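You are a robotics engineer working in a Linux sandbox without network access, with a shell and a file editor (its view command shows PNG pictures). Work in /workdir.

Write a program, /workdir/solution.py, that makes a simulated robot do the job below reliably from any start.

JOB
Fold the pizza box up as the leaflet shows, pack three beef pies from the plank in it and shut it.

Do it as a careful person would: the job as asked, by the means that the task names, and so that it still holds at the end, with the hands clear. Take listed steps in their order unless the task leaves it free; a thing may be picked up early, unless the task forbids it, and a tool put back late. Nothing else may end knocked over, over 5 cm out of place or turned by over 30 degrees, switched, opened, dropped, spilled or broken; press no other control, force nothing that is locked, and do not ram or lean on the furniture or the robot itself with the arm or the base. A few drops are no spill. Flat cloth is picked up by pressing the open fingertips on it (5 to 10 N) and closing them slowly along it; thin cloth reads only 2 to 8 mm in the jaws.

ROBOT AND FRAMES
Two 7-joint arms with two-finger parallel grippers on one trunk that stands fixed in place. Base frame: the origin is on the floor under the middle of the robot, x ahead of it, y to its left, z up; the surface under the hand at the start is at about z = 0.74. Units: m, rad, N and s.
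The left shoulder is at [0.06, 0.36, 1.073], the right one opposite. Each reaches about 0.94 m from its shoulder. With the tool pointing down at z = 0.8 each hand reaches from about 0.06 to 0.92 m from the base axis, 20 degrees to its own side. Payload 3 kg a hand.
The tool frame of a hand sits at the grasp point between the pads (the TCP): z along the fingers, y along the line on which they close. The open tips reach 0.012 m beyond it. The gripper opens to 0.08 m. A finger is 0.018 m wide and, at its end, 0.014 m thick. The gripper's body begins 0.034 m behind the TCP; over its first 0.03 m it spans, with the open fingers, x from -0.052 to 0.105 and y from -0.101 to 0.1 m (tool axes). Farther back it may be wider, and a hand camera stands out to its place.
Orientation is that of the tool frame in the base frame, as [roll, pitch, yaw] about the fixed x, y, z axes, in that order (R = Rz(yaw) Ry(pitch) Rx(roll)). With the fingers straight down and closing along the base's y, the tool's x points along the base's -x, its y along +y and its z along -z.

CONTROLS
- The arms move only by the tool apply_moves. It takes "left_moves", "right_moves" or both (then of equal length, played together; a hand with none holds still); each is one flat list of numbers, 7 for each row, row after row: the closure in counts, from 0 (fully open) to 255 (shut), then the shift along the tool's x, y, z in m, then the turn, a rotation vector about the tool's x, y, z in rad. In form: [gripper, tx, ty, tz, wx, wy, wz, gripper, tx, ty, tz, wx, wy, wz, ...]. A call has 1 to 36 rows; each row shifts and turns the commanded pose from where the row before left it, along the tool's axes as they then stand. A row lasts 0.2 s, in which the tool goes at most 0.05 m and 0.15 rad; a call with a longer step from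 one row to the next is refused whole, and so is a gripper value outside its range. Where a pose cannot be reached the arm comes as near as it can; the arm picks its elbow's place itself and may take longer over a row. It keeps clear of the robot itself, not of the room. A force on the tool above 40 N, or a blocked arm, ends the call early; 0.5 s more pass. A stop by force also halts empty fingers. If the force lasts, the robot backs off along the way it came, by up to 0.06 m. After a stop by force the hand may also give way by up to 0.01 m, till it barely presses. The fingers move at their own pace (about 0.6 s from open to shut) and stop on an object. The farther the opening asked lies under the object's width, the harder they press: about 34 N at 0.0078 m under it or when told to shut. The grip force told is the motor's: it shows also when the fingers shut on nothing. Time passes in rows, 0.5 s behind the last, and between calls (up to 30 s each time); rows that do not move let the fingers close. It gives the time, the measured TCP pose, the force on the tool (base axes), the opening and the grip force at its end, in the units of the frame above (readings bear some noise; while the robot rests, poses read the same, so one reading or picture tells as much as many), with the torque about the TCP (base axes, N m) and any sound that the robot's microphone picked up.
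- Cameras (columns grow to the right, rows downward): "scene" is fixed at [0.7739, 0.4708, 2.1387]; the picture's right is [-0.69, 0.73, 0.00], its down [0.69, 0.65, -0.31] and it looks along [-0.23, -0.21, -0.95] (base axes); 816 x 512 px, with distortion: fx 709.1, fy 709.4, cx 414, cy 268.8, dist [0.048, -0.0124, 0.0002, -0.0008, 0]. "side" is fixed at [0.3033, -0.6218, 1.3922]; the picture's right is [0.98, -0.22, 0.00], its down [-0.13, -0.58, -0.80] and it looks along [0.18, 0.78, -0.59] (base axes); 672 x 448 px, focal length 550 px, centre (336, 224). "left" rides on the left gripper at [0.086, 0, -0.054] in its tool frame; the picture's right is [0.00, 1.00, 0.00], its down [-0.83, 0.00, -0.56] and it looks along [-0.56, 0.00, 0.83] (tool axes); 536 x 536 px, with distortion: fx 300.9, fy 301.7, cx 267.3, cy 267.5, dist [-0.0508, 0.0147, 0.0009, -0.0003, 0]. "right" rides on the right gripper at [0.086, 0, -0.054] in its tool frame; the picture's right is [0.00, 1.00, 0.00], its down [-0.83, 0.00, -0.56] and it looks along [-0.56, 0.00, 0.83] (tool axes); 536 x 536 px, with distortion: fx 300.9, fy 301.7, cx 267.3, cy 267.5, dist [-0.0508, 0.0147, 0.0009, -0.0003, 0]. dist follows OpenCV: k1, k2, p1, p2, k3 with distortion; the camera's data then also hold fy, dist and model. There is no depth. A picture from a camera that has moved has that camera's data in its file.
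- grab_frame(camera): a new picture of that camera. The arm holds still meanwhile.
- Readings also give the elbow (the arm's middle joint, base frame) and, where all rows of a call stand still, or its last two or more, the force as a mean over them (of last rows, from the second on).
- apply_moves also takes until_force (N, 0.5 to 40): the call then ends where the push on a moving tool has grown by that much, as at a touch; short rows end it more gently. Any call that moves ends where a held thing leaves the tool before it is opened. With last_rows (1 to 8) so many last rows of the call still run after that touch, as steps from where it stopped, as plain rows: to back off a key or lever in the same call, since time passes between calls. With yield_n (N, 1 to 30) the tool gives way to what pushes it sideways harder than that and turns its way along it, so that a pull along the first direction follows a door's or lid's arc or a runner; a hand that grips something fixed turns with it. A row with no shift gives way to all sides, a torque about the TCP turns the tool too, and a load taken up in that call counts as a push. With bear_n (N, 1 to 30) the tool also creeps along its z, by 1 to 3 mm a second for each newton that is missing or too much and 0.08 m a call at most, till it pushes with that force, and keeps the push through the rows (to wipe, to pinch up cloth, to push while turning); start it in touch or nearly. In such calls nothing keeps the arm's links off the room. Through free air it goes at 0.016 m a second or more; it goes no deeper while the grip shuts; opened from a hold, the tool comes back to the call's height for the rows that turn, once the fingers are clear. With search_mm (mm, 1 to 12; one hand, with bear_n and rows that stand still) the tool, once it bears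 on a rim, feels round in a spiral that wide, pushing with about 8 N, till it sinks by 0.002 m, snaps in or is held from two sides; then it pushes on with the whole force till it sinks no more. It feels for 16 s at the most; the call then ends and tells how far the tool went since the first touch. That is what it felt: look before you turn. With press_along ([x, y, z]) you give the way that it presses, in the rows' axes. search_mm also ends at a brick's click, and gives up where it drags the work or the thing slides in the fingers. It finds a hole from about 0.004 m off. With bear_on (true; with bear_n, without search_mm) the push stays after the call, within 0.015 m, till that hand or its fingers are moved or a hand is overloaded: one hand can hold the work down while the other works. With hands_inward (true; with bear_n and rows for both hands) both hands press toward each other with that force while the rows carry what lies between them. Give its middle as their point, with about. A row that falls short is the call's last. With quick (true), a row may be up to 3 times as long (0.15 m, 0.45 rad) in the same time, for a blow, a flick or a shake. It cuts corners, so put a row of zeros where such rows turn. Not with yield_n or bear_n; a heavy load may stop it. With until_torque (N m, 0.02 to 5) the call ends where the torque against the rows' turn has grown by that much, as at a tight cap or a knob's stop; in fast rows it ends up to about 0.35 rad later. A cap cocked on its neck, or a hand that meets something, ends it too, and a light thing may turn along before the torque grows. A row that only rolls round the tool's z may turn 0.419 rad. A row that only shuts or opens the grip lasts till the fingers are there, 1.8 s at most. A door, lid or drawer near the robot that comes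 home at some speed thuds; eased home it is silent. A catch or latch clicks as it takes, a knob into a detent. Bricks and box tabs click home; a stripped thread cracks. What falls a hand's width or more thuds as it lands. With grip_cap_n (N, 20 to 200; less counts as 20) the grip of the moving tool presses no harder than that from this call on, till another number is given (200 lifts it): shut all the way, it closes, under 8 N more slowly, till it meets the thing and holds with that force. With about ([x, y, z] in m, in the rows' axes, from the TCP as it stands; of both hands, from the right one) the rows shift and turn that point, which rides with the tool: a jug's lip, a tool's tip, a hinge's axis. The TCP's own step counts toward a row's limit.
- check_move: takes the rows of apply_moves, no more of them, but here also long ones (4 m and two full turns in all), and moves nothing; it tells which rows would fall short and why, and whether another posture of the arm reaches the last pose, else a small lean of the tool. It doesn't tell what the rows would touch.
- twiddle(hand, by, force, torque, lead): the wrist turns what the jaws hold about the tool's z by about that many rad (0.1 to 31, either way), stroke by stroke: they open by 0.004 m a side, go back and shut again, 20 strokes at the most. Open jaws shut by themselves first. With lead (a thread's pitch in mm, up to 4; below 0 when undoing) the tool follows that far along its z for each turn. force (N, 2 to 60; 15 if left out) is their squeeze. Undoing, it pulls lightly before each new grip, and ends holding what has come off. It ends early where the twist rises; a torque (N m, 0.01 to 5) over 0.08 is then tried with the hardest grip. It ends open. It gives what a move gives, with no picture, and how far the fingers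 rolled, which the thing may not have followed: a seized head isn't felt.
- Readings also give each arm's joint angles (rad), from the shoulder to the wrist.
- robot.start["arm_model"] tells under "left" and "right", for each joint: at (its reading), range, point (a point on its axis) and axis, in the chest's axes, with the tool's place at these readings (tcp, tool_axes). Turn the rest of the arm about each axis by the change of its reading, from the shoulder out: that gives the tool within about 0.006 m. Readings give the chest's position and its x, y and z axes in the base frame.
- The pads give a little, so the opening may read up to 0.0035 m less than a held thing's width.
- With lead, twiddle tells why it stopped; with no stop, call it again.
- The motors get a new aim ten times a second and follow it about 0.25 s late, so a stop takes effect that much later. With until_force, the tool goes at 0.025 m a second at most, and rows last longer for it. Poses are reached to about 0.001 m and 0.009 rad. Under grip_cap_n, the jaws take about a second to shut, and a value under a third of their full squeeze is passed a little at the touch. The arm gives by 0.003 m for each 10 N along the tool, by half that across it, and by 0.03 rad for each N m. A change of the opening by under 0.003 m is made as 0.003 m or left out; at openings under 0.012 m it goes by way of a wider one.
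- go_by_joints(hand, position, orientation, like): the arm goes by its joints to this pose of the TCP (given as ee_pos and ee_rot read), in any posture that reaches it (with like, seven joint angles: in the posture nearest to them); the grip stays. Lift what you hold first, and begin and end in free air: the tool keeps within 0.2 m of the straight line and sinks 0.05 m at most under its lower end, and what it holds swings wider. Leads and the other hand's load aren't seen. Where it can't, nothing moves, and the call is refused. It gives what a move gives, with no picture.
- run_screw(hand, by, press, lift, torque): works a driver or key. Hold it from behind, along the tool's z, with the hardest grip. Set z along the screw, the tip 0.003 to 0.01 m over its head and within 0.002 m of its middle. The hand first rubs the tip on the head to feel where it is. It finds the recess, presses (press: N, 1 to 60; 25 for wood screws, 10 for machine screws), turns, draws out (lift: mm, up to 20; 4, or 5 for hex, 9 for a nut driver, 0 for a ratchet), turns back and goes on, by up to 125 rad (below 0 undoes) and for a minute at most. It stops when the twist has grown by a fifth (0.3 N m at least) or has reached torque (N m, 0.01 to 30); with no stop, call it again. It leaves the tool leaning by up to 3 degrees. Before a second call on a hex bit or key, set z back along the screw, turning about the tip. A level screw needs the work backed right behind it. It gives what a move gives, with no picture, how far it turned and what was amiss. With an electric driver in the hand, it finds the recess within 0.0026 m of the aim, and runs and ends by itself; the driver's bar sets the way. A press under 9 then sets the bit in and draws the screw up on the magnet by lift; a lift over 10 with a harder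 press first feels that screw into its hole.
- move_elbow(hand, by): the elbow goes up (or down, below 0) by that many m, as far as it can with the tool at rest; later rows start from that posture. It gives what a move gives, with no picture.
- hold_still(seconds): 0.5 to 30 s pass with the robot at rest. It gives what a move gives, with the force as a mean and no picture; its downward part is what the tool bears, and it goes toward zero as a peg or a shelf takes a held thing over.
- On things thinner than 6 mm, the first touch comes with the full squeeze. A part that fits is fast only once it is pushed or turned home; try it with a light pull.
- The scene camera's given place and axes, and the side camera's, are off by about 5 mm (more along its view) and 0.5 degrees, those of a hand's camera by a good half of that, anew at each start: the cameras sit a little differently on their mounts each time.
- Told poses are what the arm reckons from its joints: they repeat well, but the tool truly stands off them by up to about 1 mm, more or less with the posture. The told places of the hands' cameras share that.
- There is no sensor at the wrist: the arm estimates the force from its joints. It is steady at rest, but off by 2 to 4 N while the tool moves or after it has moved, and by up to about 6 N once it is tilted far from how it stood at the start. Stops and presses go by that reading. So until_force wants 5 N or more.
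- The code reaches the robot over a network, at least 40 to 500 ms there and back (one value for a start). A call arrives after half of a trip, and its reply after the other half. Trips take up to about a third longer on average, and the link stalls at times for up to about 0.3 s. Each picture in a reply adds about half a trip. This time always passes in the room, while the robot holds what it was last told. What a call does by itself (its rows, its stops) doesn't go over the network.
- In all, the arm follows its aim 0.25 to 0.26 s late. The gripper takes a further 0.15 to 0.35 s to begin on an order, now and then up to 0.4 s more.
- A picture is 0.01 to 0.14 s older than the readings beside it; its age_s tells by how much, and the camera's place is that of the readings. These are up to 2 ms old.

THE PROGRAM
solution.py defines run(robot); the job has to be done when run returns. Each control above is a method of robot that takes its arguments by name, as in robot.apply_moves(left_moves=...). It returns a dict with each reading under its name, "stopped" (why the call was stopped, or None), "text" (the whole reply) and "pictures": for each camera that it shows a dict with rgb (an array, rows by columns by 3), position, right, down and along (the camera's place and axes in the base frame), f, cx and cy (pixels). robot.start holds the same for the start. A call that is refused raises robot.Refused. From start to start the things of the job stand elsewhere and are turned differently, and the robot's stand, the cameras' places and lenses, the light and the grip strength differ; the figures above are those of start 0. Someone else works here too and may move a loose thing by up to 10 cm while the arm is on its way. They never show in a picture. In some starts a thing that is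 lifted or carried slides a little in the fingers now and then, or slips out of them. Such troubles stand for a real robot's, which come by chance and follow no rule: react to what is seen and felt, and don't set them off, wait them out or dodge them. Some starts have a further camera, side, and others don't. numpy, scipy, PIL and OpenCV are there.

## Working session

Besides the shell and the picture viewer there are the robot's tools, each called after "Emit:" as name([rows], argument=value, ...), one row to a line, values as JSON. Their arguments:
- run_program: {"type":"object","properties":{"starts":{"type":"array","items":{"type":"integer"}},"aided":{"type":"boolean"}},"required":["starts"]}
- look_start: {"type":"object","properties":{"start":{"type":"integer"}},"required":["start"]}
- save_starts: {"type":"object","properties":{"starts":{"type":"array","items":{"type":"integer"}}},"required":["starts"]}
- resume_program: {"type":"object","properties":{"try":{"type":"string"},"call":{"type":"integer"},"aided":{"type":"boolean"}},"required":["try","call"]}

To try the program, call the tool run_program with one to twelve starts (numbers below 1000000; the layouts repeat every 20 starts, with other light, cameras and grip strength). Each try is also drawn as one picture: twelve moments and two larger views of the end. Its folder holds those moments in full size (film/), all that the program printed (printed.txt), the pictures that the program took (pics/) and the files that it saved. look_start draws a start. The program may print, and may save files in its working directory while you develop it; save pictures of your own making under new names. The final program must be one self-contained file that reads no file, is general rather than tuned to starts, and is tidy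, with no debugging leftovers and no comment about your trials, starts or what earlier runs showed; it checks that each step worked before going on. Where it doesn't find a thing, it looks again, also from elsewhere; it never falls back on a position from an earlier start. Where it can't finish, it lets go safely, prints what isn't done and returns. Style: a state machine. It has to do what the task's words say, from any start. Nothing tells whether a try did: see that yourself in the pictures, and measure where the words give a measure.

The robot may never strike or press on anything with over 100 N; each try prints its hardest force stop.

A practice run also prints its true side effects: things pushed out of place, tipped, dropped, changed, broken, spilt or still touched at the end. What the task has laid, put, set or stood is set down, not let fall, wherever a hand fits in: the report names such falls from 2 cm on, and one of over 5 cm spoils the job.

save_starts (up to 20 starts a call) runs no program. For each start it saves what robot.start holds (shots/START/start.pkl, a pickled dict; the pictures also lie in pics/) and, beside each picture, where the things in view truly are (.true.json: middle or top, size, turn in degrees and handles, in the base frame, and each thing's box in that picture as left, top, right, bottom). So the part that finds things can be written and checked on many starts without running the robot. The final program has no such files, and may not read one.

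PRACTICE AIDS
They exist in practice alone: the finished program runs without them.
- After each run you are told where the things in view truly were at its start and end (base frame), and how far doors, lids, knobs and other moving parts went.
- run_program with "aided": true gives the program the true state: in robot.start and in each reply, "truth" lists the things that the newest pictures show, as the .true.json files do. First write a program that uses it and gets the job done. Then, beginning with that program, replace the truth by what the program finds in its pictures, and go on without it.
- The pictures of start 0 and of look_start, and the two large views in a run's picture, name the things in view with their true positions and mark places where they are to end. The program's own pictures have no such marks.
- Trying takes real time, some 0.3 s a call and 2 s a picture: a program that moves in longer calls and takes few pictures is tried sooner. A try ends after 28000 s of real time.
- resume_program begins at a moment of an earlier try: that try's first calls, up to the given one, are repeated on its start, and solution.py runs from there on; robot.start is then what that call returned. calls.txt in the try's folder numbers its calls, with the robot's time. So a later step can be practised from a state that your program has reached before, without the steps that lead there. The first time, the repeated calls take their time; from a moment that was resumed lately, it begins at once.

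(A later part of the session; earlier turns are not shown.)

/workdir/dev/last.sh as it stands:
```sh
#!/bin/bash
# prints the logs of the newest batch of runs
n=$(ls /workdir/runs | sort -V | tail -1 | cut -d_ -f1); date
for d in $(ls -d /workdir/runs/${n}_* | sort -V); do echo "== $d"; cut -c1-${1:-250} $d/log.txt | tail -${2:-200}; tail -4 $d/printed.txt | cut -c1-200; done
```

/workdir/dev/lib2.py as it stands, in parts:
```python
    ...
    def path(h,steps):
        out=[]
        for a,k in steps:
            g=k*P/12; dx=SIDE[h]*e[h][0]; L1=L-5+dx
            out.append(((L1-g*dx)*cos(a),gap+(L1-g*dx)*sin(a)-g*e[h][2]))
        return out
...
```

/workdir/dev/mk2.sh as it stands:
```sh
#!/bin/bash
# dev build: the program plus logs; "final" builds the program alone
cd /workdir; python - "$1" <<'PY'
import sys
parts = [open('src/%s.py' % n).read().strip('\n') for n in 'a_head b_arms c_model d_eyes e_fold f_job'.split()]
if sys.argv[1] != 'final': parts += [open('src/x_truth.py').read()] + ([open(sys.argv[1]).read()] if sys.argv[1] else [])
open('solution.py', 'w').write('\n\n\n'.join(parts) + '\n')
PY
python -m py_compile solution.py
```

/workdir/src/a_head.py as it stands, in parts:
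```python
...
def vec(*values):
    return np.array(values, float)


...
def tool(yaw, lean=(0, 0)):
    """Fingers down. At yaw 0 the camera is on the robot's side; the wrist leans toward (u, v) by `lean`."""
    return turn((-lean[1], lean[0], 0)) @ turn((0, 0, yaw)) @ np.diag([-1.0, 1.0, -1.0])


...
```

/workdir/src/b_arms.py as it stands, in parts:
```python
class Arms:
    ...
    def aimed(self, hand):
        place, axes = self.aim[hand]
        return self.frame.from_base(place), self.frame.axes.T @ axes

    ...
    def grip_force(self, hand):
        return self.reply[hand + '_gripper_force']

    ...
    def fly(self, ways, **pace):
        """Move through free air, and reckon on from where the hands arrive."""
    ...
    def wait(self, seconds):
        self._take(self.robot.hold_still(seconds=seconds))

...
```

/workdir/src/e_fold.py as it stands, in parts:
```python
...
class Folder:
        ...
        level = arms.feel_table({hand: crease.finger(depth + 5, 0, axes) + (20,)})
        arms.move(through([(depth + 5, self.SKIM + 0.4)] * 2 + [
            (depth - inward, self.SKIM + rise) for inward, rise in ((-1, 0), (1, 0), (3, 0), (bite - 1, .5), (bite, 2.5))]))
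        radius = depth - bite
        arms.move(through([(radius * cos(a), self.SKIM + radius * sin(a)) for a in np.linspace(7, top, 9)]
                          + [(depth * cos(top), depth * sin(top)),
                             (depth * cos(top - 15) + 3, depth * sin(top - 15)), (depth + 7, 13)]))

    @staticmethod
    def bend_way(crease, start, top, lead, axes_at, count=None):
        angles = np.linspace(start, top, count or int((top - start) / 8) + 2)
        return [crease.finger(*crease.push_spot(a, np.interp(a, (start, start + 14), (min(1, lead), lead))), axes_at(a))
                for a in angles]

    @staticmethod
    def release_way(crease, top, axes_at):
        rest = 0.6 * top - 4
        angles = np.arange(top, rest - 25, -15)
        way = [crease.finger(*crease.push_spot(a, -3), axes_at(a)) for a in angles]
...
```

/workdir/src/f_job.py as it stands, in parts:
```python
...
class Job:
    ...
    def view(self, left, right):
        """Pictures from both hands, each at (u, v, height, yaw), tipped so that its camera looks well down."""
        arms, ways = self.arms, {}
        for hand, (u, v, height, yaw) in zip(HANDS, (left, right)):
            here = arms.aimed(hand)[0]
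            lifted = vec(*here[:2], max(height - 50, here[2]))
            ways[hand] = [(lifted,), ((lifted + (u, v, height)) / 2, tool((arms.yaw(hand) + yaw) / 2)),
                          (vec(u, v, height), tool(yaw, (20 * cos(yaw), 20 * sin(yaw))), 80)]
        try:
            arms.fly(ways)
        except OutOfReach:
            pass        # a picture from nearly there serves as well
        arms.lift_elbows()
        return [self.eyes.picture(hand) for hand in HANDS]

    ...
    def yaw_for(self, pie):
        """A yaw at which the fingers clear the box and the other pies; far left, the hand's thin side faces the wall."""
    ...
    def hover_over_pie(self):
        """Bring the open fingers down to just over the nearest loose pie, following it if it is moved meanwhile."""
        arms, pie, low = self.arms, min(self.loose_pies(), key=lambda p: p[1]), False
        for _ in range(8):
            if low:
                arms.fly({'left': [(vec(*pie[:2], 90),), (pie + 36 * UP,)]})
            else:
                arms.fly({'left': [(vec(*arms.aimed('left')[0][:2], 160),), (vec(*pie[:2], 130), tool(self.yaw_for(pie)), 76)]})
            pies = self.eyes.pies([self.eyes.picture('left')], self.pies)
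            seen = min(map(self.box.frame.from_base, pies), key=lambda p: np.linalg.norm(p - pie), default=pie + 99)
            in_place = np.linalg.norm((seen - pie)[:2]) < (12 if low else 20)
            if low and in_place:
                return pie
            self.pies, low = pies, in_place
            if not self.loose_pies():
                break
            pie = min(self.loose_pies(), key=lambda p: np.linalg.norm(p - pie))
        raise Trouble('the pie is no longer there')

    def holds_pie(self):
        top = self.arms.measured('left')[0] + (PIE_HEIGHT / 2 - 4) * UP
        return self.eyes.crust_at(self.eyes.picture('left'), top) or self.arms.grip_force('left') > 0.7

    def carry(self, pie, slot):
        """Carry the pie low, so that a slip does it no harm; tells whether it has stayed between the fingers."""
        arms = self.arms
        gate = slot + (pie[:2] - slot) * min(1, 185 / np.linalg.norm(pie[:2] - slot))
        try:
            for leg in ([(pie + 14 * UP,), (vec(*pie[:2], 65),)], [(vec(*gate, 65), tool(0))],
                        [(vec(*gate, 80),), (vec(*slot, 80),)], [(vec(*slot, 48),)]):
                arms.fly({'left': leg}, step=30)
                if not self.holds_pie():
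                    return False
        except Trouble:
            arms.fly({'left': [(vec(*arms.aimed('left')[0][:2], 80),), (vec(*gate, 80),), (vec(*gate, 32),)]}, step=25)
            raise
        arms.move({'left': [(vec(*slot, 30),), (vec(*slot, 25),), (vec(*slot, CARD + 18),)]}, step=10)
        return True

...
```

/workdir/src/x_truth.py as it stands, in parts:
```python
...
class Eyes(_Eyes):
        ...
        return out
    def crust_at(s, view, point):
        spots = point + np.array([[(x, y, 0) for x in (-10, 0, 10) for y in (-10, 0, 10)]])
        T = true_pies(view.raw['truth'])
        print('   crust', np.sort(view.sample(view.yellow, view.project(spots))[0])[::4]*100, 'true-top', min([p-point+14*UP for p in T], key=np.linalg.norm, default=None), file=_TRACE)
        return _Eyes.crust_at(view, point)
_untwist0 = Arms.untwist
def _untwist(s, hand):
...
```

Emit:
resume_program(try="088_start28", call=213, aided=true)

```text
start 28: the program ran to its end; ended at 707 s after 121 calls; force stops 1, the hardest at 40 N; side effects: none; picture: runs/093_start28/film.png
truly, at the start (base frame, m): pizza box middle [0.439, 0.03, 0.741], turned -164.0 degrees; beef pie middle [0.529, 0.37, 0.766], turned 69.0 degrees; pizza box inside top [0.44, 0.028, 0.743], turned -164.0 degrees; beef pie middle [0.566, 0.278, 0.766], turned 109.0 degrees; beef pie middle [0.472, 0.45, 0.766], turned 29.0 degrees; pizza box left side middle [0.551, 0.061, 0.741], turned to 0.0 degrees (shut 90.0, open 0.0); pizza box back wall middle [0.472, -0.086, 0.741], turned to -0.0 degrees (shut 90.0, open 0.0); pizza box front wall middle [0.406, 0.146, 0.741], turned to -0.0 degrees (shut 90.0, open 0.0); pizza box left back ear middle [0.583, -0.054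, 0.741], turned to 0.0 degrees (shut 90.0, open 0.0); pizza box left front ear middle [0.517, 0.179, 0.741], turned to -0.0 degrees (shut 90.0, open 0.0); pizza box wall top middle [0.399, 0.172, 0.741], turned to -0.0 degrees (shut 90.0, open 0.0); pizza box right side middle [0.328, -0.002, 0.741], turned to 0.0 degrees (shut 90.0, open 0.0); plank middle [0.524, 0.367, 0.746], turned -151.0 degrees; pizza box inner wall middle [0.391, 0.198, 0.741], turned to 0.0 degrees (shut 90.0, open 0.0); pizza box right back ear middle [0.361, -0.117, 0.741], turned to 0.0 degrees (shut 90.0, open 0.0); pizza box right front ear middle [0.295, 0.116, 0.741], turned to -0.0 degrees (shut 90.0, open 0.0)
truly, at the end (base frame, m): pizza box middle [0.441, 0.0, 0.741], turned 180.0 degrees; beef pie middle [0.4, 0.034, 0.757], turned 107.0 degrees; pizza box inside top [0.441, -0.002, 0.743], turned 180.0 degrees; beef pie middle [0.483, 0.033, 0.757], turned 65.0 degrees; beef pie middle [0.442, -0.027, 0.757], turned -62.0 degrees; pizza box wall top middle [0.442, 0.094, 0.79], turned to 79.8 degrees (shut 90.0, open 0.0); pizza box lid middle [0.441, -0.004, 0.789], turned to 89.8 degrees (shut 90.0, open 0.0); pizza box lid flap middle [0.441, 0.083, 0.769], turned to 100.0 degrees (shut 90.0, open 0.0); pizza box inner wall middle [0.442, 0.09, 0.767], turned to 99.2 degrees (shut 90.0, open 0.0); pizza box front wall middle [0.442, 0.097, 0.766], turned to 89.5 degrees (shut 90.0, open 0.0); pizza box left front ear middle [0.504, 0.093, 0.766], turned to 89.6 degrees (shut 90.0, open 0.0); pizza box right front ear middle [0.379, 0.094, 0.766], turned to 89.6 degrees (shut 90.0, open 0.0); pizza box left lid wing middle [0.529, -0.002, 0.77], turned to 87.6 degrees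 (shut 90.0, open 0.0); pizza box right lid wing middle [0.353, -0.001, 0.77], turned to 87.6 degrees (shut 90.0, open 0.0); pizza box left side middle [0.533, 0.0, 0.766], turned to 89.2 degrees (shut 90.0, open 0.0); pizza box right side middle [0.349, 0.001, 0.766], turned to 89.2 degrees (shut 90.0, open 0.0)
truly, parts that move: pizza box left side turns from 90 (shut) to 0 (open) degrees: 0 at the start, 0 to 138.3 on the way, 89.2 at the end; pizza box back wall turns from 90 (shut) to 0 (open) degrees: -0 at the start, -0.8 to 90.5 on the way, 90.5 at the end; pizza box front wall turns from 90 (shut) to 0 (open) degrees: -0 at the start, -0.1 to 90 on the way, 89.5 at the end; pizza box left back ear turns from 90 (shut) to 0 (open) degrees: 0 at the start, -5.7 to 156.9 on the way, 90.3 at the end; pizza box left front ear turns from 90 (shut) to 0 (open) degrees: -0 at the start, -5.5 to 158.1 on the way, 89.6 at the end; pizza box wall top turns from 90 (shut) to 0 (open) degrees: -0 at the start, -0.3 to 89.8 on the way, 79.8 at the end; pizza box right side turns from 90 (shut) to 0 (open) degrees: 0 at the start, 0 to 136.2 on the way, 89.2 at the end; pizza box inner wall turns from 90 (shut) to 0 (open) degrees: 0 at the start, 0 to 109.2 on the way, 99.2 at the end
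While packing the pies: stopped in row 4 (right hand): the force on the tool passed its limit at 40 N (the readings are from after the stop) (hand on the other arm); the commanded pose is now the measured one
The box is folded, packed and shut.
```

```bash
cd /workdir; dev/last.sh 200; d=$(ls -d runs/* | sort -V | tail -1); grep -E "pack|pies|crust|untw" $d/trace.txt | sed -E 's/ e\[[^]]*\]//g' | cut -c1-150 | head -60
```

```text
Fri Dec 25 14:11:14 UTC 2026
== /workdir/runs/093_start28
find          t=500 box 442 -47 -0.5 front=90 top=80 inner=99 back=34 lid=8 flap=104 fS=89 fW=43 fFe=90 fBe=88 nS=89 nW=42 nFe=90 nBe=91 !TRUE [ 0.5 -1.4 -0.3] nBe=0 back=0
pack          t=542 box 442 -47 -0.5 flap=102
pack          t=586 box 442 -47 -0.5 flap=104
STOP 620 view/look l[-2 -23 199] e[0 0 0] F[-2 -0 -1] w64 g0 r[ 2 -219 276] e[0 0 0] F[-2 1 2] w80 g0 elb -9 -0 y235 q3 -0.1 0.0 
    stopped in row 4 (right hand): the force on the tool passed its limit at 40 N (the readings are from after the
  TROUBLE stopped in row 4 (right hand): the force on the tool passed its limit at 40 N (t
search        t=626 box 441 -46 -0.5 
find          t=641 box 442 -47 -0.4 
shut          t=674 box 442 1 -0.8 back=92 lid=75 fW=86 fBe=84 nW=86
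shut          t=684 box 442 1 -0.7 fW=90
press         t=706 box 442 0 -0.5 lid=88
While packing the pies: stopped in row 4 (right hand): the force on the tool passed its limit at 40 N (the readings are from after the stop) (hand on the other arm); the commanded pose is now the meas
The box is folded, packed and shut.
   untwist right 0.7 -> 0.0 in 3.8 s None
508 hover_over_pie/pack l[120 321 130] F[-2 0 0] w76 g0 elb -15 -0 y319 q3 -0.2 0.0 back=34
   pies [530. 369. 766.] [567. 281. 766.] [472. 450. 766.] true [529. 370. 766.] [566. 278. 766.] [472. 450. 766.]
510 hover_over_pie/pack l[122 328 62] F[-2 -1 -1] w76 g0 elb -22 -0 y307 q3 -0.2 0.0 nBe=90
   pies [565. 280. 766.] [533. 352. 766.] [472. 450. 766.] true [529. 370. 766.] [566. 278. 766.] [472. 450. 766.]
513 pack/attempt l[122 328 29] F[-0 -0 0] w76 g0 elb -24 -0 y302 q3 -0.1 0.0 
516 grip/pack l[122 328 30] F[-0 -1 -1] w50 g1 elb -24 -0 y302 q3 -0.1 0.0 
516 grip/pack l[122 328 30] F[-0 -1 -1] w50 g1 elb -24 -0 y302 q3 -0.1 0.0 
520 carry/pack l[123 328 64] F[-3 -1 -2] w50 g1 elb -22 -0 y307 q3 -0.2 0.0 
   crust [15.2 39.3 58.4] true-top [-1.3 -0.4  1.6]
523 carry/pack l[47 193 66] F[-2 -1 -1] w50 g1 elb -15 -0 y266 q3 -0.1 0.0 
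   crust [21.7 37.7 58.6] true-top [-0.3  0.   1.3]
526 carry/pack l[-42 30 79] F[-2 -1 -1] w50 g1 elb -6 -0 y219 q3 -0.0 0.0 
   crust [15.8 30.4 60.3] true-top [-0.4  0.   1.7]
527 carry/pack l[-43 30 48] F[-2 0 -0] w50 g2 elb -6 -0 y202 q3 -0.0 0.0 
   crust [18.8 31.6 57.9] true-top [-0.7 -0.4  0.5]
530 carry/pack l[-41 30 21] F[-3 -1 -1] w50 g2 elb -6 -0 y189 q3 -0.0 0.0 
532 grip/pack l[-42 30 21] F[-3 -1 -1] w64 g0 elb -6 -0 y189 q3 -0.0 0.0 
534 rise/pack l[-42 30 120] F[-1 -1 -1] w64 g0 elb -4 -0 y241 q3 -0.0 0.0 
   pies [401. -14. 766.] [530. 369. 766.] [472. 450. 766.] true [400. -16. 757.] [472. 450. 766.] [529. 370. 766.]
547 hover_over_pie/pack l[85 417 131] F[-2 -2 -1] w76 g0 elb -25 1 y337 q3 -0.5 0.0 
   pies [529. 371. 766.] [473. 447. 766.] [401. -14. 766.] true [400. -16. 757.] [472. 450. 766.] [529. 370. 766.]
549 hover_over_pie/pack l[84 418 61] F[-1 -1 -0] w76 g0 elb -48 0 y316 q3 -0.4 0.0 
   pies [558. 308. 766.] [476. 434. 766.] [401. -14. 766.] true [400. -16. 757.] [472. 450. 766.] [563. 306. 766.]
552 hover_over_pie/pack l[114 355 130] F[-3 -0 -1] w76 g0 elb -27 0 y318 q3 -0.4 0.0 
   pies [563. 308. 766.] [476. 434. 766.] [401. -14. 766.] true [400. -16. 757.] [472. 450. 766.] [563. 306. 766.]
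554 hover_over_pie/pack l[118 355 62] F[-3 -1 0] w76 g0 elb -44 1 y296 q3 -0.3 0.0 
   pies [561. 308. 766.] [476. 434. 766.] [401. -14. 766.] true [400. -16. 757.] [472. 450. 766.] [563. 306. 766.]
557 pack/attempt l[119 356 30] F[-2 -1 0] w76 g0 elb -47 0 y291 q3 -0.3 0.0 
560 grip/pack l[119 356 30] F[-1 -1 0] w51 g2 elb -47 0 y291 q3 -0.3 0.0 
560 grip/pack l[119 356 30] F[-1 -1 0] w51 g2 elb -47 0 y291 q3 -0.3 0.0 
564 carry/pack l[118 355 65] F[-2 0 -1] w51 g2 elb -43 0 y297 q3 -0.3 0.0 
   crust [22.4 37.9 50.4] true-top [-0.7  0.2  0. ]
566 carry/pack l[84 210 65] F[-1 -2 -0] w51 g2 elb -37 0 y250 q3 -0.3 0.0 
   crust [22.2 38.1 51.9] true-top [-0.8  0.4 -0.7]
569 carry/pack l[43 31 80] F[-2 -1 -1] w51 g1 elb -34 0 y191 q3 -0.2 0.0 
   crust [11.  26.2 49.6] true-top [-1.1  0.  -0.8]
571 carry/pack l[42 29 49] F[-3 -1 -1] w51 g2 elb -36 0 y178 q3 -0.2 0.0 
   crust [19.8 26.6 48. ] true-top [-1.2  0.6 -0.6]
573 carry/pack l[42 30 21] F[-2 -1 -1] w51 g2 elb -35 0 y169 q3 -0.2 0.0 
575 grip/pack l[42 30 21] F[-2 -1 0] w64 g0 elb -35 0 y169 q3 -0.2 0.0 
577 rise/pack l[42 30 120] F[-2 -0 -1] w64 g0 elb -29 0 y210 q3 -0.2 0.0 
   pies [483. -15. 766.] [401. -14. 766.] [476. 434. 766.] true [400. -16. 757.] [483. -17. 757.] [472. 450. 766.]
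592 hover_over_pie/pack l[31 481 130] F[-2 -1 -0] w76 g0 elb -9 1 y367 q3 -0.7 0.0 
   pies [473. 449. 766.] [483. -15. 766.] [401. -14. 766.] true [400. -16. 757.] [483. -17. 757.] [472. 450. 766.]
594 hover_over_pie/pack l[27 495 62] F[-2 -1 -1] w76 g0 elb -62 2 y332 q3 -0.5 0.0 
   pies [473. 445. 766.] [483. -15. 766.] [401. -14. 766.] true [400. -16. 757.] [483. -17. 757.] [472. 450. 766.]
596 pack/attempt l[27 497 29] F[-2 -1 0] w76 g0 elb -70 2 y331 q3 -0.4 0.0 
599 grip/pack l[27 497 30] F[-1 -1 0] w51 g2 elb -70 1 y331 q3 -0.4 0.0 
599 grip/pack l[27 497 30] F[-1 -1 0] w51 g2 elb -70 1 y331 q3 -0.4 0.0 
603 carry/pack l[27 496 64] F[-3 -1 -2] w51 g1 elb -61 1 y333 q3 -0.5 0.0 
   crust [14.7 32.9 57.2] true-top [-0.5  0.6  0.7]
607 carry/pack l[9 157 66] F[-2 -0 -2] w51 g2 elb -16 2 y253 q3 -0.1 0.0 
   crust [24.7 34.5 62.6] true-top [0.4 0.  1.1]
610 carry/pack l[0 -28 80] F[-1 -0 -1] w51 g2 elb -15 1 y183 q3 -0.1 0.0 
   crust [20.3 22.7 55.6] true-top [0.2 0.  0.4]
612 carry/pack l[-0 -27 49] F[-2 -1 -1] w51 g2 elb -16 1 y171 q3 -0.1 0.0 
   crust [18.6 25.8 52.8] true-top [-0.2 -0.1  0.4]
614 carry/pack l[0 -28 21] F[-2 -1 -1] w51 g1 elb -16 1 y160 q3 -0.1 0.0 
616 grip/pack l[0 -28 21] F[-2 -1 0] w64 g0 elb -16 1 y160 q3 -0.1 0.0 
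```

```bash
cd /workdir; ls runs/093_start28/pics | grep left.png | tr '\n' ' '; python - <<'EOF'
import cv2, glob, numpy as np
f=sorted(glob.glob('/workdir/runs/093_start28/pics/*left.png'))
ims=[cv2.resize(cv2.imread(x),(400,400)) for x in f[3:9]]
cv2.imwrite('/tmp/m.png',np.vstack([np.hstack(ims[:3]),np.hstack(ims[3:])]))
EOF
```

```text
256_left.png 260_left.png 264_left.png 266_left.png 273_left.png 275_left.png 277_left.png 279_left.png 284_left.png 287_left.png 291_left.png 293_left.png 295_left.png 297_left.png 303_left.png 305_left.png 307_left.png 309_left.png 315_left.png 318_left.png 321_left.png 323_left.png 329_left.png 331_left.png 334_left.png 336_left.png 344_left.png 347_left.png 351_left.png 360_left.png 363_left.png 367_left.png 370_left.png 377_left.png 380_left.png 
```

View /tmp/m.png

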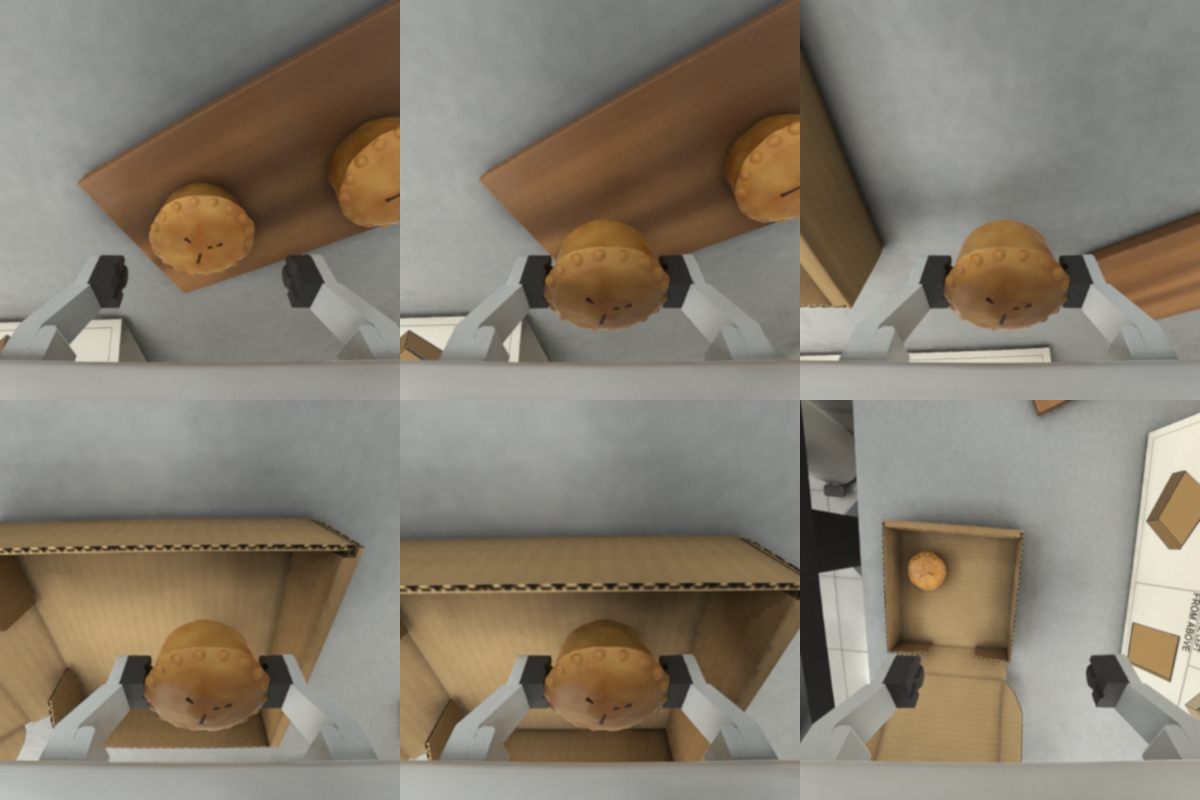

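```bash
cd /workdir; python - <<'EOF'
import sys; sys.path.insert(0,'dev'); from ed import *
cut(F, '    def holds_pie(self):', '    def carry(self', '''    def holds_pie(self):
        """The light grip hardly stands out from the reading's noise, so a low reading is taken again."""
        for _ in range(5):
            if self.arms.grip_force('left') > 0.35:
                return True
            self.arms.wait(0.5)
        return False

''')
s = open(D).read(); open(D, 'w').write(s[:s.index('\n    @staticmethod\n    def crust_at')])
cut(X, '    def crust_at', '_untwist0 =', '')
sub(F, "arms.fly({'left': [(vec(*arms.aimed('left')[0][:2], 160),), (vec(*pie[:2], 130), tool(self.yaw_for(pie)), 76)]})",
       "arms.fly({'left': [(vec(*arms.aimed('left')[0][:2], 130),), (vec(*pie[:2], 130), tool(self.yaw_for(pie)), 76)],\n"
       "                          'right': (vec(0, -290, 280),)})")
sub(F, "lifted = vec(*here[:2], max(height - 50, here[2]))",
       "lifted = vec(*here[:2], max(here[2], height - 50 if here[1] < 260 else 110))     # far left, the elbow must stay in")
EOF
dev/mk2.sh
```

```text
(no output)
```

Emit:
run_program(starts=[31,30,34,27,36,42], aided=true)

```text
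start 31: the program ran to its end; ended at 686 s after 321 calls; force stops 0; side effects: none; picture: runs/094_start31/film.png
truly, at the start (base frame, m): pizza box middle [0.67, 0.063, 0.741], turned 142.0 degrees; beef pie middle [0.676, 0.449, 0.766], turned -50.0 degrees; pizza box inside top [0.669, 0.061, 0.743], turned 142.0 degrees; beef pie middle [0.578, 0.462, 0.766], turned -10.0 degrees; beef pie middle [0.774, 0.46, 0.766], turned -90.0 degrees; pizza box right back ear middle [0.506, 0.038, 0.741], turned to 0.0 degrees (shut 90.0, open 0.0); pizza box right lid wing middle [0.44, -0.062, 0.741], turned to 0.0 degrees (shut 90.0, open 0.0); pizza box back wall middle [0.597, -0.033, 0.741], turned to -0.0 degrees (shut 90.0, open 0.0); pizza box right side middle [0.579, 0.133, 0.741], turned to 0.0 degrees (shut 90.0, open 0.0); pizza box lid middle [0.526, -0.124, 0.741], turned to 0.0 degrees (shut 90.0, open 0.0); pizza box lid flap middle [0.458, -0.212, 0.741], turned to 0.0 degrees (shut 90.0, open 0.0); pizza box left back ear middle [0.688, -0.103, 0.741], turned to 0.0 degrees (shut 90.0, open 0.0); pizza box left lid wing middle [0.608, -0.191, 0.741], turned to 0.0 degrees (shut 90.0, open 0.0); pizza box right front ear middle [0.654, 0.23, 0.741], turned to -0.0 degrees (shut 90.0, open 0.0); plank middle [0.676, 0.455, 0.746], turned 90.0 degrees; pizza box left side middle [0.762, -0.008, 0.741], turned to 0.0 degrees (shut 90.0, open 0.0)
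truly, at the end (base frame, m): pizza box middle [0.562, 0.021, 0.741], turned 179.0 degrees; beef pie middle [0.522, 0.055, 0.757], turned -141.0 degrees; pizza box inside top [0.562, 0.02, 0.743], turned 179.0 degrees; beef pie middle [0.607, 0.053, 0.757], turned 178.0 degrees; beef pie middle [0.563, -0.006, 0.757], turned -102.0 degrees; pizza box wall top middle [0.565, 0.115, 0.79], turned to 78.9 degrees (shut 90.0, open 0.0); pizza box lid middle [0.562, 0.017, 0.789], turned to 89.6 degrees (shut 90.0, open 0.0); pizza box lid flap middle [0.564, 0.105, 0.77], turned to 99.5 degrees (shut 90.0, open 0.0); pizza box inner wall middle [0.564, 0.111, 0.767], turned to 100.1 degrees (shut 90.0, open 0.0); pizza box front wall middle [0.565, 0.118, 0.766], turned to 89.5 degrees (shut 90.0, open 0.0); pizza box right front ear middle [0.502, 0.116, 0.766], turned to 89.6 degrees (shut 90.0, open 0.0); pizza box left front ear middle [0.627, 0.113, 0.766], turned to 89.6 degrees (shut 90.0, open 0.0); pizza box right lid wing middle [0.474, 0.022, 0.771], turned to 87.6 degrees (shut 90.0, open 0.0); pizza box left lid wing middle [0.65, 0.018, 0.771], turned to 87.6 degrees (shut 90.0, open 0.0); pizza box back wall middle [0.56, -0.075, 0.766], turned to 90.5 degrees (shut 90.0, open 0.0); pizza box right side middle [0.47, 0.024, 0.766], turned to 89.1 degrees (shut 90.0, open 0.0)
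truly, parts that move: pizza box right back ear turns from 90 (shut) to 0 (open) degrees: 0 at the start, -2.8 to 156.1 on the way, 90.2 at the end; pizza box right lid wing turns from 90 (shut) to 0 (open) degrees: 0 at the start, 0 to 93.9 on the way, 87.6 at the end; pizza box back wall turns from 90 (shut) to 0 (open) degrees: -0 at the start, -0.6 to 90.5 on the way, 90.5 at the end; pizza box right side turns from 90 (shut) to 0 (open) degrees: 0 at the start, 0 to 136.3 on the way, 89.1 at the end; pizza box lid turns from 90 (shut) to 0 (open) degrees: 0 at the start, -2 to 89.6 on the way, 89.6 at the end; pizza box lid flap turns from 90 (shut) to 0 (open) degrees: 0 at the start, 0 to 172 on the way, 99.5 at the end; pizza box left back ear turns from 90 (shut) to 0 (open) degrees: 0 at the start, -5.4 to 157.7 on the way, 90.6 at the end; pizza box left lid wing turns from 90 (shut) to 0 (open) degrees: 0 at the start, 0 to 102.9 on the way, 87.6 at the end
While shutting the lid: out of reach
The box is folded, packed and shut.

start 30: the program ran to its end; ended at 643 s after 269 calls; force stops 0; side effects: none; picture: runs/094_start30/film.png
truly, at the start (base frame, m): pizza box middle [0.606, 0.196, 0.741], turned 171.0 degrees; beef pie middle [0.68, 0.505, 0.766], turned -94.0 degrees; pizza box inside top [0.606, 0.194, 0.743], turned 171.0 degrees; beef pie middle [0.581, 0.499, 0.766], turned -54.0 degrees; beef pie middle [0.484, 0.517, 0.766], turned -14.0 degrees; pizza box back wall middle [0.588, 0.077, 0.741], turned to -0.0 degrees (shut 90.0, open 0.0); pizza box right back ear middle [0.474, 0.095, 0.741], turned to 0.0 degrees (shut 90.0, open 0.0); pizza box right side middle [0.492, 0.214, 0.741], turned to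 0.0 degrees (shut 90.0, open 0.0); pizza box left back ear middle [0.702, 0.06, 0.741], turned to 0.0 degrees (shut 90.0, open 0.0); pizza box lid middle [0.57, -0.037, 0.741], turned to 0.0 degrees (shut 90.0, open 0.0); plank middle [0.581, 0.505, 0.746], turned 86.0 degrees; pizza box left side middle [0.72, 0.178, 0.741], turned to 0.0 degrees (shut 90.0, open 0.0); pizza box right front ear middle [0.511, 0.335, 0.741], turned to -0.0 degrees (shut 90.0, open 0.0); pizza box right lid wing middle [0.465, -0.024, 0.741], turned to 0.0 degrees (shut 90.0, open 0.0); pizza box left lid wing middle [0.674, -0.057, 0.741], turned to 0.0 degrees (shut 90.0, open 0.0); pizza box front wall middle [0.625, 0.315, 0.741], turned to -0.0 degrees (shut 90.0, open 0.0)
truly, at the end (base frame, m): pizza box middle [0.498, 0.0, 0.742], turned 179.0 degrees; beef pie middle [0.68, 0.505, 0.766], turned -94.0 degrees; pizza box inside top [0.498, -0.001, 0.743], turned 179.0 degrees; beef pie middle [0.581, 0.499, 0.766], turned -54.0 degrees; beef pie middle [0.484, 0.517, 0.766], turned -14.0 degrees; pizza box inner wall middle [0.501, 0.104, 0.794], turned to 71.6 degrees (shut 90.0, open 0.0); pizza box wall top middle [0.501, 0.126, 0.783], turned to 36.8 degrees (shut 90.0, open 0.0); pizza box right front ear middle [0.434, 0.096, 0.77], turned to 88.1 degrees (shut 90.0, open 0.0); pizza box left front ear middle [0.567, 0.093, 0.77], turned to 88.0 degrees (shut 90.0, open 0.0); pizza box front wall middle [0.501, 0.112, 0.761], turned to 52.0 degrees (shut 90.0, open 0.0); pizza box lid middle [0.493, -0.236, 0.741], turned to 0.0 degrees (shut 90.0, open 0.0); pizza box right side middle [0.403, 0.002, 0.765], turned to 80.9 degrees (shut 90.0, open 0.0); pizza box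 left side middle [0.594, -0.002, 0.765], turned to 81.0 degrees (shut 90.0, open 0.0); pizza box back wall middle [0.496, -0.121, 0.742], turned to -0.0 degrees (shut 90.0, open 0.0); pizza box right lid wing middle [0.387, -0.237, 0.742], turned to 0.2 degrees (shut 90.0, open 0.0); pizza box left lid wing middle [0.599, -0.242, 0.742], turned to 0.3 degrees (shut 90.0, open 0.0)
truly, parts that move: pizza box back wall turns from 90 (shut) to 0 (open) degrees: -0 at the start, -1 to 0.2 on the way, -0 at the end; pizza box right back ear turns from 90 (shut) to 0 (open) degrees: 0 at the start, -3.7 to 158 on the way, 90.9 at the end; pizza box right side turns from 90 (shut) to 0 (open) degrees: 0 at the start, 0 to 137 on the way, 80.9 at the end; pizza box left back ear turns from 90 (shut) to 0 (open) degrees: 0 at the start, -4 to 156.6 on the way, 91.1 at the end; pizza box lid turns from 90 (shut) to 0 (open) degrees: 0 at the start, -0.4 to 0.2 on the way, 0 at the end; pizza box left side turns from 90 (shut) to 0 (open) degrees: 0 at the start, 0 to 137.2 on the way, 81 at the end; pizza box right front ear turns from 90 (shut) to 0 (open) degrees: -0 at the start, -3.6 to 158.1 on the way, 88.1 at the end; pizza box right lid wing turns from 90 (shut) to 0 (open) degrees: 0 at the start, 0 to 0.2 on the way, 0.2 at the end
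Not finished: rolling the front wall over did not succeed, and the steps after it are not done.

start 34: the program ran to its end; ended at 774 s after 402 calls; force stops 2, the hardest at 55 N; side effects: none; picture: runs/094_start34/film.png
truly, at the start (base frame, m): pizza box middle [0.496, 0.024, 0.741], turned 152.0 degrees; beef pie middle [0.583, 0.506, 0.766], turned -123.0 degrees; pizza box inside top [0.495, 0.022, 0.743], turned 152.0 degrees; beef pie middle [0.506, 0.325, 0.766], turned 157.0 degrees; beef pie middle [0.533, 0.42, 0.766], turned -163.0 degrees; plank middle [0.539, 0.418, 0.746], turned -23.0 degrees; pizza box right side middle [0.394, 0.078, 0.741], turned to 0.0 degrees (shut 90.0, open 0.0); pizza box back wall middle [0.44, -0.083, 0.741], turned to -0.0 degrees (shut 90.0, open 0.0); pizza box front wall middle [0.553, 0.131, 0.741], turned to -0.0 degrees (shut 90.0, open 0.0); pizza box left side middle [0.598, -0.03, 0.741], turned to 0.0 degrees (shut 90.0, open 0.0); pizza box wall top middle [0.566, 0.155, 0.741], turned to -0.0 degrees (shut 90.0, open 0.0); pizza box right back ear middle [0.338, -0.028, 0.741], turned to 0.0 degrees (shut 90.0, open 0.0); pizza box right front ear middle [0.451, 0.186, 0.741], turned to -0.0 degrees (shut 90.0, open 0.0); pizza box left back ear middle [0.542, -0.136, 0.741], turned to 0.0 degrees (shut 90.0, open 0.0); pizza box inner wall middle [0.578, 0.179, 0.741], turned to 0.0 degrees (shut 90.0, open 0.0); pizza box left front ear middle [0.656, 0.078, 0.741], turned to -0.0 degrees (shut 90.0, open 0.0)
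truly, at the end (base frame, m): pizza box middle [0.439, -0.016, 0.741], turned -176.0 degrees; beef pie middle [0.394, 0.016, 0.757], turned 159.0 degrees; pizza box inside top [0.439, -0.017, 0.743], turned -176.0 degrees; beef pie middle [0.477, 0.019, 0.757], turned 119.0 degrees; beef pie middle [0.438, -0.043, 0.757], turned 149.0 degrees; pizza box wall top middle [0.432, 0.078, 0.79], turned to 77.0 degrees (shut 90.0, open 0.0); pizza box lid middle [0.439, -0.02, 0.79], turned to 89.4 degrees (shut 90.0, open 0.0); pizza box lid flap middle [0.433, 0.067, 0.771], turned to 101.3 degrees (shut 90.0, open 0.0); pizza box inner wall middle [0.433, 0.074, 0.767], turned to 101.9 degrees (shut 90.0, open 0.0); pizza box front wall middle [0.432, 0.081, 0.766], turned to 89.6 degrees (shut 90.0, open 0.0); pizza box left front ear middle [0.495, 0.082, 0.766], turned to 89.6 degrees (shut 90.0, open 0.0); pizza box right front ear middle [0.37, 0.073, 0.766], turned to 89.6 degrees (shut 90.0, open 0.0); pizza box left lid wing middle [0.527, -0.011, 0.771], turned to 87.6 degrees (shut 90.0, open 0.0); pizza box right lid wing middle [0.352, -0.023, 0.771], turned to 87.8 degrees (shut 90.0, open 0.0); pizza box back wall middle [0.446, -0.112, 0.766], turned to 90.3 degrees (shut 90.0, open 0.0); pizza box left side middle [0.531, -0.009, 0.766], turned to 89.1 degrees (shut 90.0, open 0.0)
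truly, parts that move: pizza box right side turns from 90 (shut) to 0 (open) degrees: 0 at the start, 0 to 136.8 on the way, 89.8 at the end; pizza box back wall turns from 90 (shut) to 0 (open) degrees: -0 at the start, -0.9 to 90.3 on the way, 90.3 at the end; pizza box front wall turns from 90 (shut) to 0 (open) degrees: -0 at the start, -0.1 to 90.5 on the way, 89.6 at the end; pizza box left side turns from 90 (shut) to 0 (open) degrees: 0 at the start, 0 to 137.1 on the way, 89.1 at the end; pizza box wall top turns from 90 (shut) to 0 (open) degrees: -0 at the start, -0.2 to 80.6 on the way, 77 at the end; pizza box right back ear turns from 90 (shut) to 0 (open) degrees: 0 at the start, -3.5 to 157 on the way, 90.8 at the end; pizza box right front ear turns from 90 (shut) to 0 (open) degrees: -0 at the start, -3.3 to 156.3 on the way, 89.6 at the end; pizza box left back ear turns from 90 (shut) to 0 (open) degrees: 0 at the start, -4 to 158.3 on the way, 91 at the end
While seating the tabs: stopped in row 3 (left hand): the force on the tool passed its limit at 40 N (the readings are from after the stop); the commanded pose is now the measured one
While shutting the lid: stopped in row 36 (right hand): the force on the tool passed its limit at 55 N (the readings are from after the stop); the commanded pose is now the measured one
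The box is folded, packed and shut.

start 27: the program ran to its end; ended at 782 s after 333 calls; force stops 1, the hardest at 40 N; side effects: none; picture: runs/094_start27/film.png
truly, at the start (base frame, m): pizza box middle [0.418, -0.062, 0.741], turned -167.0 degrees; beef pie middle [0.47, 0.28, 0.766], turned 64.0 degrees; pizza box inside top [0.419, -0.064, 0.743], turned -167.0 degrees; beef pie middle [0.524, 0.468, 0.766], turned -16.0 degrees; beef pie middle [0.508, 0.37, 0.766], turned 24.0 degrees; plank middle [0.502, 0.372, 0.746], turned 164.0 degrees; pizza box front wall middle [0.391, 0.055, 0.741], turned to -0.0 degrees (shut 90.0, open 0.0); pizza box right side middle [0.306, -0.089, 0.741], turned to 0.0 degrees (shut 90.0, open 0.0); pizza box wall top middle [0.384, 0.082, 0.741], turned to -0.0 degrees (shut 90.0, open 0.0); pizza box left side middle [0.531, -0.036, 0.741], turned to 0.0 degrees (shut 90.0, open 0.0); pizza box inner wall middle [0.378, 0.108, 0.741], turned to 0.0 degrees (shut 90.0, open 0.0); pizza box right front ear middle [0.278, 0.03, 0.741], turned to -0.0 degrees (shut 90.0, open 0.0); pizza box left front ear middle [0.503, 0.083, 0.741], turned to -0.0 degrees (shut 90.0, open 0.0); pizza box back wall middle [0.446, -0.18, 0.741], turned to -0.0 degrees (shut 90.0, open 0.0); pizza box right back ear middle [0.334, -0.206, 0.741], turned to 0.0 degrees (shut 90.0, open 0.0); pizza box left back ear middle [0.558, -0.153, 0.741], turned to 0.0 degrees (shut 90.0, open 0.0)
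truly, at the end (base frame, m): pizza box middle [0.437, -0.024, 0.741], turned 177.0 degrees; beef pie middle [0.397, 0.008, 0.757], turned 61.0 degrees; pizza box inside top [0.437, -0.026, 0.743], turned 177.0 degrees; beef pie middle [0.479, 0.004, 0.757], turned -14.0 degrees; beef pie middle [0.436, -0.054, 0.757], turned -108.0 degrees; pizza box wall top middle [0.441, 0.069, 0.79], turned to 80.2 degrees (shut 90.0, open 0.0); pizza box lid middle [0.437, -0.029, 0.789], turned to 89.9 degrees (shut 90.0, open 0.0); pizza box lid flap middle [0.441, 0.059, 0.77], turned to 99.6 degrees (shut 90.0, open 0.0); pizza box inner wall middle [0.441, 0.065, 0.767], turned to 98.8 degrees (shut 90.0, open 0.0); pizza box front wall middle [0.442, 0.072, 0.766], turned to 89.5 degrees (shut 90.0, open 0.0); pizza box left front ear middle [0.504, 0.066, 0.766], turned to 89.6 degrees (shut 90.0, open 0.0); pizza box right front ear middle [0.379, 0.072, 0.766], turned to 89.6 degrees (shut 90.0, open 0.0); pizza box left lid wing middle [0.525, -0.03, 0.771], turned to 87.6 degrees (shut 90.0, open 0.0); pizza box right lid wing middle [0.35, -0.022, 0.771], turned to 87.6 degrees (shut 90.0, open 0.0); pizza box back wall middle [0.433, -0.121, 0.766], turned to 90.2 degrees (shut 90.0, open 0.0); pizza box left side middle [0.529, -0.029, 0.766], turned to 89.1 degrees (shut 90.0, open 0.0)
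truly, parts that move: pizza box front wall turns from 90 (shut) to 0 (open) degrees: -0 at the start, -0.1 to 90.9 on the way, 89.5 at the end; pizza box right side turns from 90 (shut) to 0 (open) degrees: 0 at the start, 0 to 135.8 on the way, 89.1 at the end; pizza box wall top turns from 90 (shut) to 0 (open) degrees: -0 at the start, -0.2 to 80.4 on the way, 80.2 at the end; pizza box left side turns from 90 (shut) to 0 (open) degrees: 0 at the start, 0 to 137.5 on the way, 89.1 at the end; pizza box inner wall turns from 90 (shut) to 0 (open) degrees: 0 at the start, 0 to 109.1 on the way, 98.8 at the end; pizza box right front ear turns from 90 (shut) to 0 (open) degrees: -0 at the start, -1.9 to 156.7 on the way, 89.6 at the end; pizza box left front ear turns from 90 (shut) to 0 (open) degrees: -0 at the start, -4.4 to 157.3 on the way, 89.6 at the end; pizza box back wall turns from 90 (shut) to 0 (open) degrees: -0 at the start, -0.8 to 90.2 on the way, 90.2 at the end
While rolling the front wall over: stopped in row 24 (left hand): the force on the tool passed its limit at 40 N (the readings are from after the stop); the commanded pose is now the measured one
The box is folded, packed and shut.

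start 36: the program ran to its end; ended at 567 s after 297 calls; force stops 0; side effects: none; picture: runs/094_start36/film.png
truly, at the start (base frame, m): pizza box middle [0.423, 0.032, 0.741], turned -173.0 degrees; beef pie middle [0.445, 0.422, 0.766], turned 47.0 degrees; pizza box inside top [0.423, 0.03, 0.743], turned -173.0 degrees; beef pie middle [0.421, 0.518, 0.766], turned 7.0 degrees; beef pie middle [0.445, 0.323, 0.766], turned 87.0 degrees; box leaflet middle [0.819, 0.112, 0.873], turned -70.0 degrees; plank middle [0.439, 0.421, 0.746], turned -173.0 degrees; pizza box left side middle [0.538, 0.046, 0.741], turned to 0.0 degrees (shut 90.0, open 0.0); pizza box left back ear middle [0.552, -0.073, 0.741], turned to 0.0 degrees (shut 90.0, open 0.0); pizza box inner wall middle [0.401, 0.205, 0.741], turned to 0.0 degrees (shut 90.0, open 0.0); pizza box left front ear middle [0.522, 0.167, 0.741], turned to -0.0 degrees (shut 90.0, open 0.0); pizza box wall top middle [0.404, 0.179, 0.741], turned to -0.0 degrees (shut 90.0, open 0.0); pizza box left lid wing middle [0.557, -0.193, 0.741], turned to 0.0 degrees (shut 90.0, open 0.0); pizza box back wall middle [0.438, -0.088, 0.741], turned to -0.0 degrees (shut 90.0, open 0.0); pizza box front wall middle [0.408, 0.152, 0.741], turned to -0.0 degrees (shut 90.0, open 0.0); pizza box right front ear middle [0.293, 0.139, 0.741], turned to -0.0 degrees (shut 90.0, open 0.0)
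truly, at the end (base frame, m): pizza box middle [0.444, 0.031, 0.741], turned -179.0 degrees; beef pie middle [0.402, 0.064, 0.757], turned 87.0 degrees; pizza box inside top [0.444, 0.029, 0.743], turned -179.0 degrees; beef pie middle [0.485, 0.065, 0.757], turned -32.0 degrees; beef pie middle [0.445, 0.003, 0.757], turned -81.0 degrees; pizza box wall top middle [0.442, 0.125, 0.79], turned to 80.9 degrees (shut 90.0, open 0.0); pizza box lid middle [0.444, 0.027, 0.789], turned to 90.0 degrees (shut 90.0, open 0.0); pizza box lid flap middle [0.442, 0.114, 0.769], turned to 99.7 degrees (shut 90.0, open 0.0); pizza box inner wall middle [0.442, 0.121, 0.767], turned to 98.1 degrees (shut 90.0, open 0.0); pizza box front wall middle [0.442, 0.128, 0.766], turned to 89.5 degrees (shut 90.0, open 0.0); pizza box right front ear middle [0.379, 0.123, 0.766], turned to 89.6 degrees (shut 90.0, open 0.0); pizza box left front ear middle [0.505, 0.126, 0.766], turned to 89.6 degrees (shut 90.0, open 0.0); pizza box right lid wing middle [0.356, 0.028, 0.77], turned to 87.7 degrees (shut 90.0, open 0.0); pizza box left lid wing middle [0.531, 0.031, 0.77], turned to 87.6 degrees (shut 90.0, open 0.0); pizza box right side middle [0.352, 0.029, 0.766], turned to 89.2 degrees (shut 90.0, open 0.0); pizza box left side middle [0.536, 0.033, 0.766], turned to 89.2 degrees (shut 90.0, open 0.0)
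truly, parts that move: pizza box left side turns from 90 (shut) to 0 (open) degrees: 0 at the start, 0 to 138.5 on the way, 89.2 at the end; pizza box left back ear turns from 90 (shut) to 0 (open) degrees: 0 at the start, -6.1 to 157.5 on the way, 90 at the end; pizza box inner wall turns from 90 (shut) to 0 (open) degrees: 0 at the start, 0 to 108.9 on the way, 98.1 at the end; pizza box left front ear turns from 90 (shut) to 0 (open) degrees: -0 at the start, -5.9 to 156.5 on the way, 89.6 at the end; pizza box wall top turns from 90 (shut) to 0 (open) degrees: -0 at the start, -0.1 to 95.4 on the way, 80.9 at the end; pizza box left lid wing turns from 90 (shut) to 0 (open) degrees: 0 at the start, 0 to 94.9 on the way, 87.6 at the end; pizza box back wall turns from 90 (shut) to 0 (open) degrees: -0 at the start, -0.7 to 90.5 on the way, 90.5 at the end; pizza box front wall turns from 90 (shut) to 0 (open) degrees: -0 at the start, -0.3 to 89.9 on the way, 89.5 at the end
The box is folded, packed and shut.

start 42: the program ran to its end; ended at 458 s after 223 calls; force stops 0; side effects: none; picture: runs/094_start42/film.png
truly, at the start (base frame, m): pizza box middle [0.652, 0.174, 0.741], turned 174.0 degrees; beef pie middle [0.641, 0.607, 0.766], turned 166.0 degrees; pizza box inside top [0.652, 0.172, 0.743], turned 174.0 degrees; beef pie middle [0.544, 0.626, 0.766], turned 126.0 degrees; beef pie middle [0.446, 0.621, 0.766], turned 86.0 degrees; pizza box right back ear middle [0.524, 0.067, 0.741], turned to 0.0 degrees (shut 90.0, open 0.0); pizza box right lid wing middle [0.52, -0.052, 0.741], turned to 0.0 degrees (shut 90.0, open 0.0); pizza box right side middle [0.537, 0.187, 0.741], turned to 0.0 degrees (shut 90.0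, open 0.0); pizza box back wall middle [0.639, 0.054, 0.741], turned to -0.0 degrees (shut 90.0, open 0.0); pizza box lid middle [0.626, -0.061, 0.741], turned to 0.0 degrees (shut 90.0, open 0.0); pizza box right front ear middle [0.551, 0.309, 0.741], turned to -0.0 degrees (shut 90.0, open 0.0); pizza box lid flap middle [0.613, -0.171, 0.741], turned to 0.0 degrees (shut 90.0, open 0.0); plank middle [0.544, 0.62, 0.746], turned -94.0 degrees; pizza box left back ear middle [0.753, 0.042, 0.741], turned to 0.0 degrees (shut 90.0, open 0.0); pizza box left lid wing middle [0.73, -0.076, 0.741], turned to 0.0 degrees (shut 90.0, open 0.0); pizza box front wall middle [0.666, 0.294, 0.741], turned to -0.0 degrees (shut 90.0, open 0.0)
truly, at the end (base frame, m): pizza box middle [0.504, -0.019, 0.741], turned -179.0 degrees; beef pie middle [0.641, 0.607, 0.766], turned 166.0 degrees; pizza box inside top [0.504, -0.021, 0.743], turned -179.0 degrees; beef pie middle [0.544, 0.626, 0.766], turned 126.0 degrees; beef pie middle [0.446, 0.621, 0.766], turned 86.0 degrees; pizza box wall top middle [0.504, 0.074, 0.79], turned to 82.3 degrees (shut 90.0, open 0.0); pizza box inner wall middle [0.504, 0.07, 0.767], turned to 96.8 degrees (shut 90.0, open 0.0); pizza box front wall middle [0.504, 0.077, 0.766], turned to 89.4 degrees (shut 90.0, open 0.0); pizza box right front ear middle [0.441, 0.073, 0.766], turned to 89.6 degrees (shut 90.0, open 0.0); pizza box left front ear middle [0.566, 0.074, 0.766], turned to 89.6 degrees (shut 90.0, open 0.0); pizza box lid middle [0.507, -0.256, 0.741], turned to -0.0 degrees (shut 90.0, open 0.0); pizza box right side middle [0.412, -0.02, 0.766], turned to 88.8 degrees (shut 90.0, open 0.0); pizza box left lid wing middle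 [0.6, -0.258, 0.759], turned to 69.7 degrees (shut 90.0, open 0.0); pizza box right lid wing middle [0.404, -0.26, 0.752], turned to 32.4 degrees (shut 90.0, open 0.0); pizza box left side middle [0.596, -0.019, 0.766], turned to 88.8 degrees (shut 90.0, open 0.0); pizza box back wall middle [0.506, -0.14, 0.741], turned to 0.0 degrees (shut 90.0, open 0.0)
truly, parts that move: pizza box right back ear turns from 90 (shut) to 0 (open) degrees: 0 at the start, 0 to 157.3 on the way, 90.1 at the end; pizza box right lid wing turns from 90 (shut) to 0 (open) degrees: 0 at the start, 0 to 66.3 on the way, 32.4 at the end; pizza box right side turns from 90 (shut) to 0 (open) degrees: 0 at the start, 0 to 134.1 on the way, 88.8 at the end; pizza box back wall turns from 90 (shut) to 0 (open) degrees: -0 at the start, -0.7 to 0.3 on the way, 0 at the end; pizza box lid turns from 90 (shut) to 0 (open) degrees: 0 at the start, -0.5 to 0.2 on the way, -0 at the end; pizza box right front ear turns from 90 (shut) to 0 (open) degrees: -0 at the start, -0 to 157.1 on the way, 89.6 at the end; pizza box lid flap turns from 90 (shut) to 0 (open) degrees: 0 at the start, 0 to 0.2 on the way, 0.2 at the end; pizza box left back ear turns from 90 (shut) to 0 (open) degrees: 0 at the start, -5.1 to 156.4 on the way, 89.5 at the end
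While folding the wings: a flap has not come up
While folding the wings: a flap has not come up
While folding the wings: a flap has not come up
While folding the wings: a flap has not come up
Not finished: folding the wings did not succeed, and the steps after it are not done.
```

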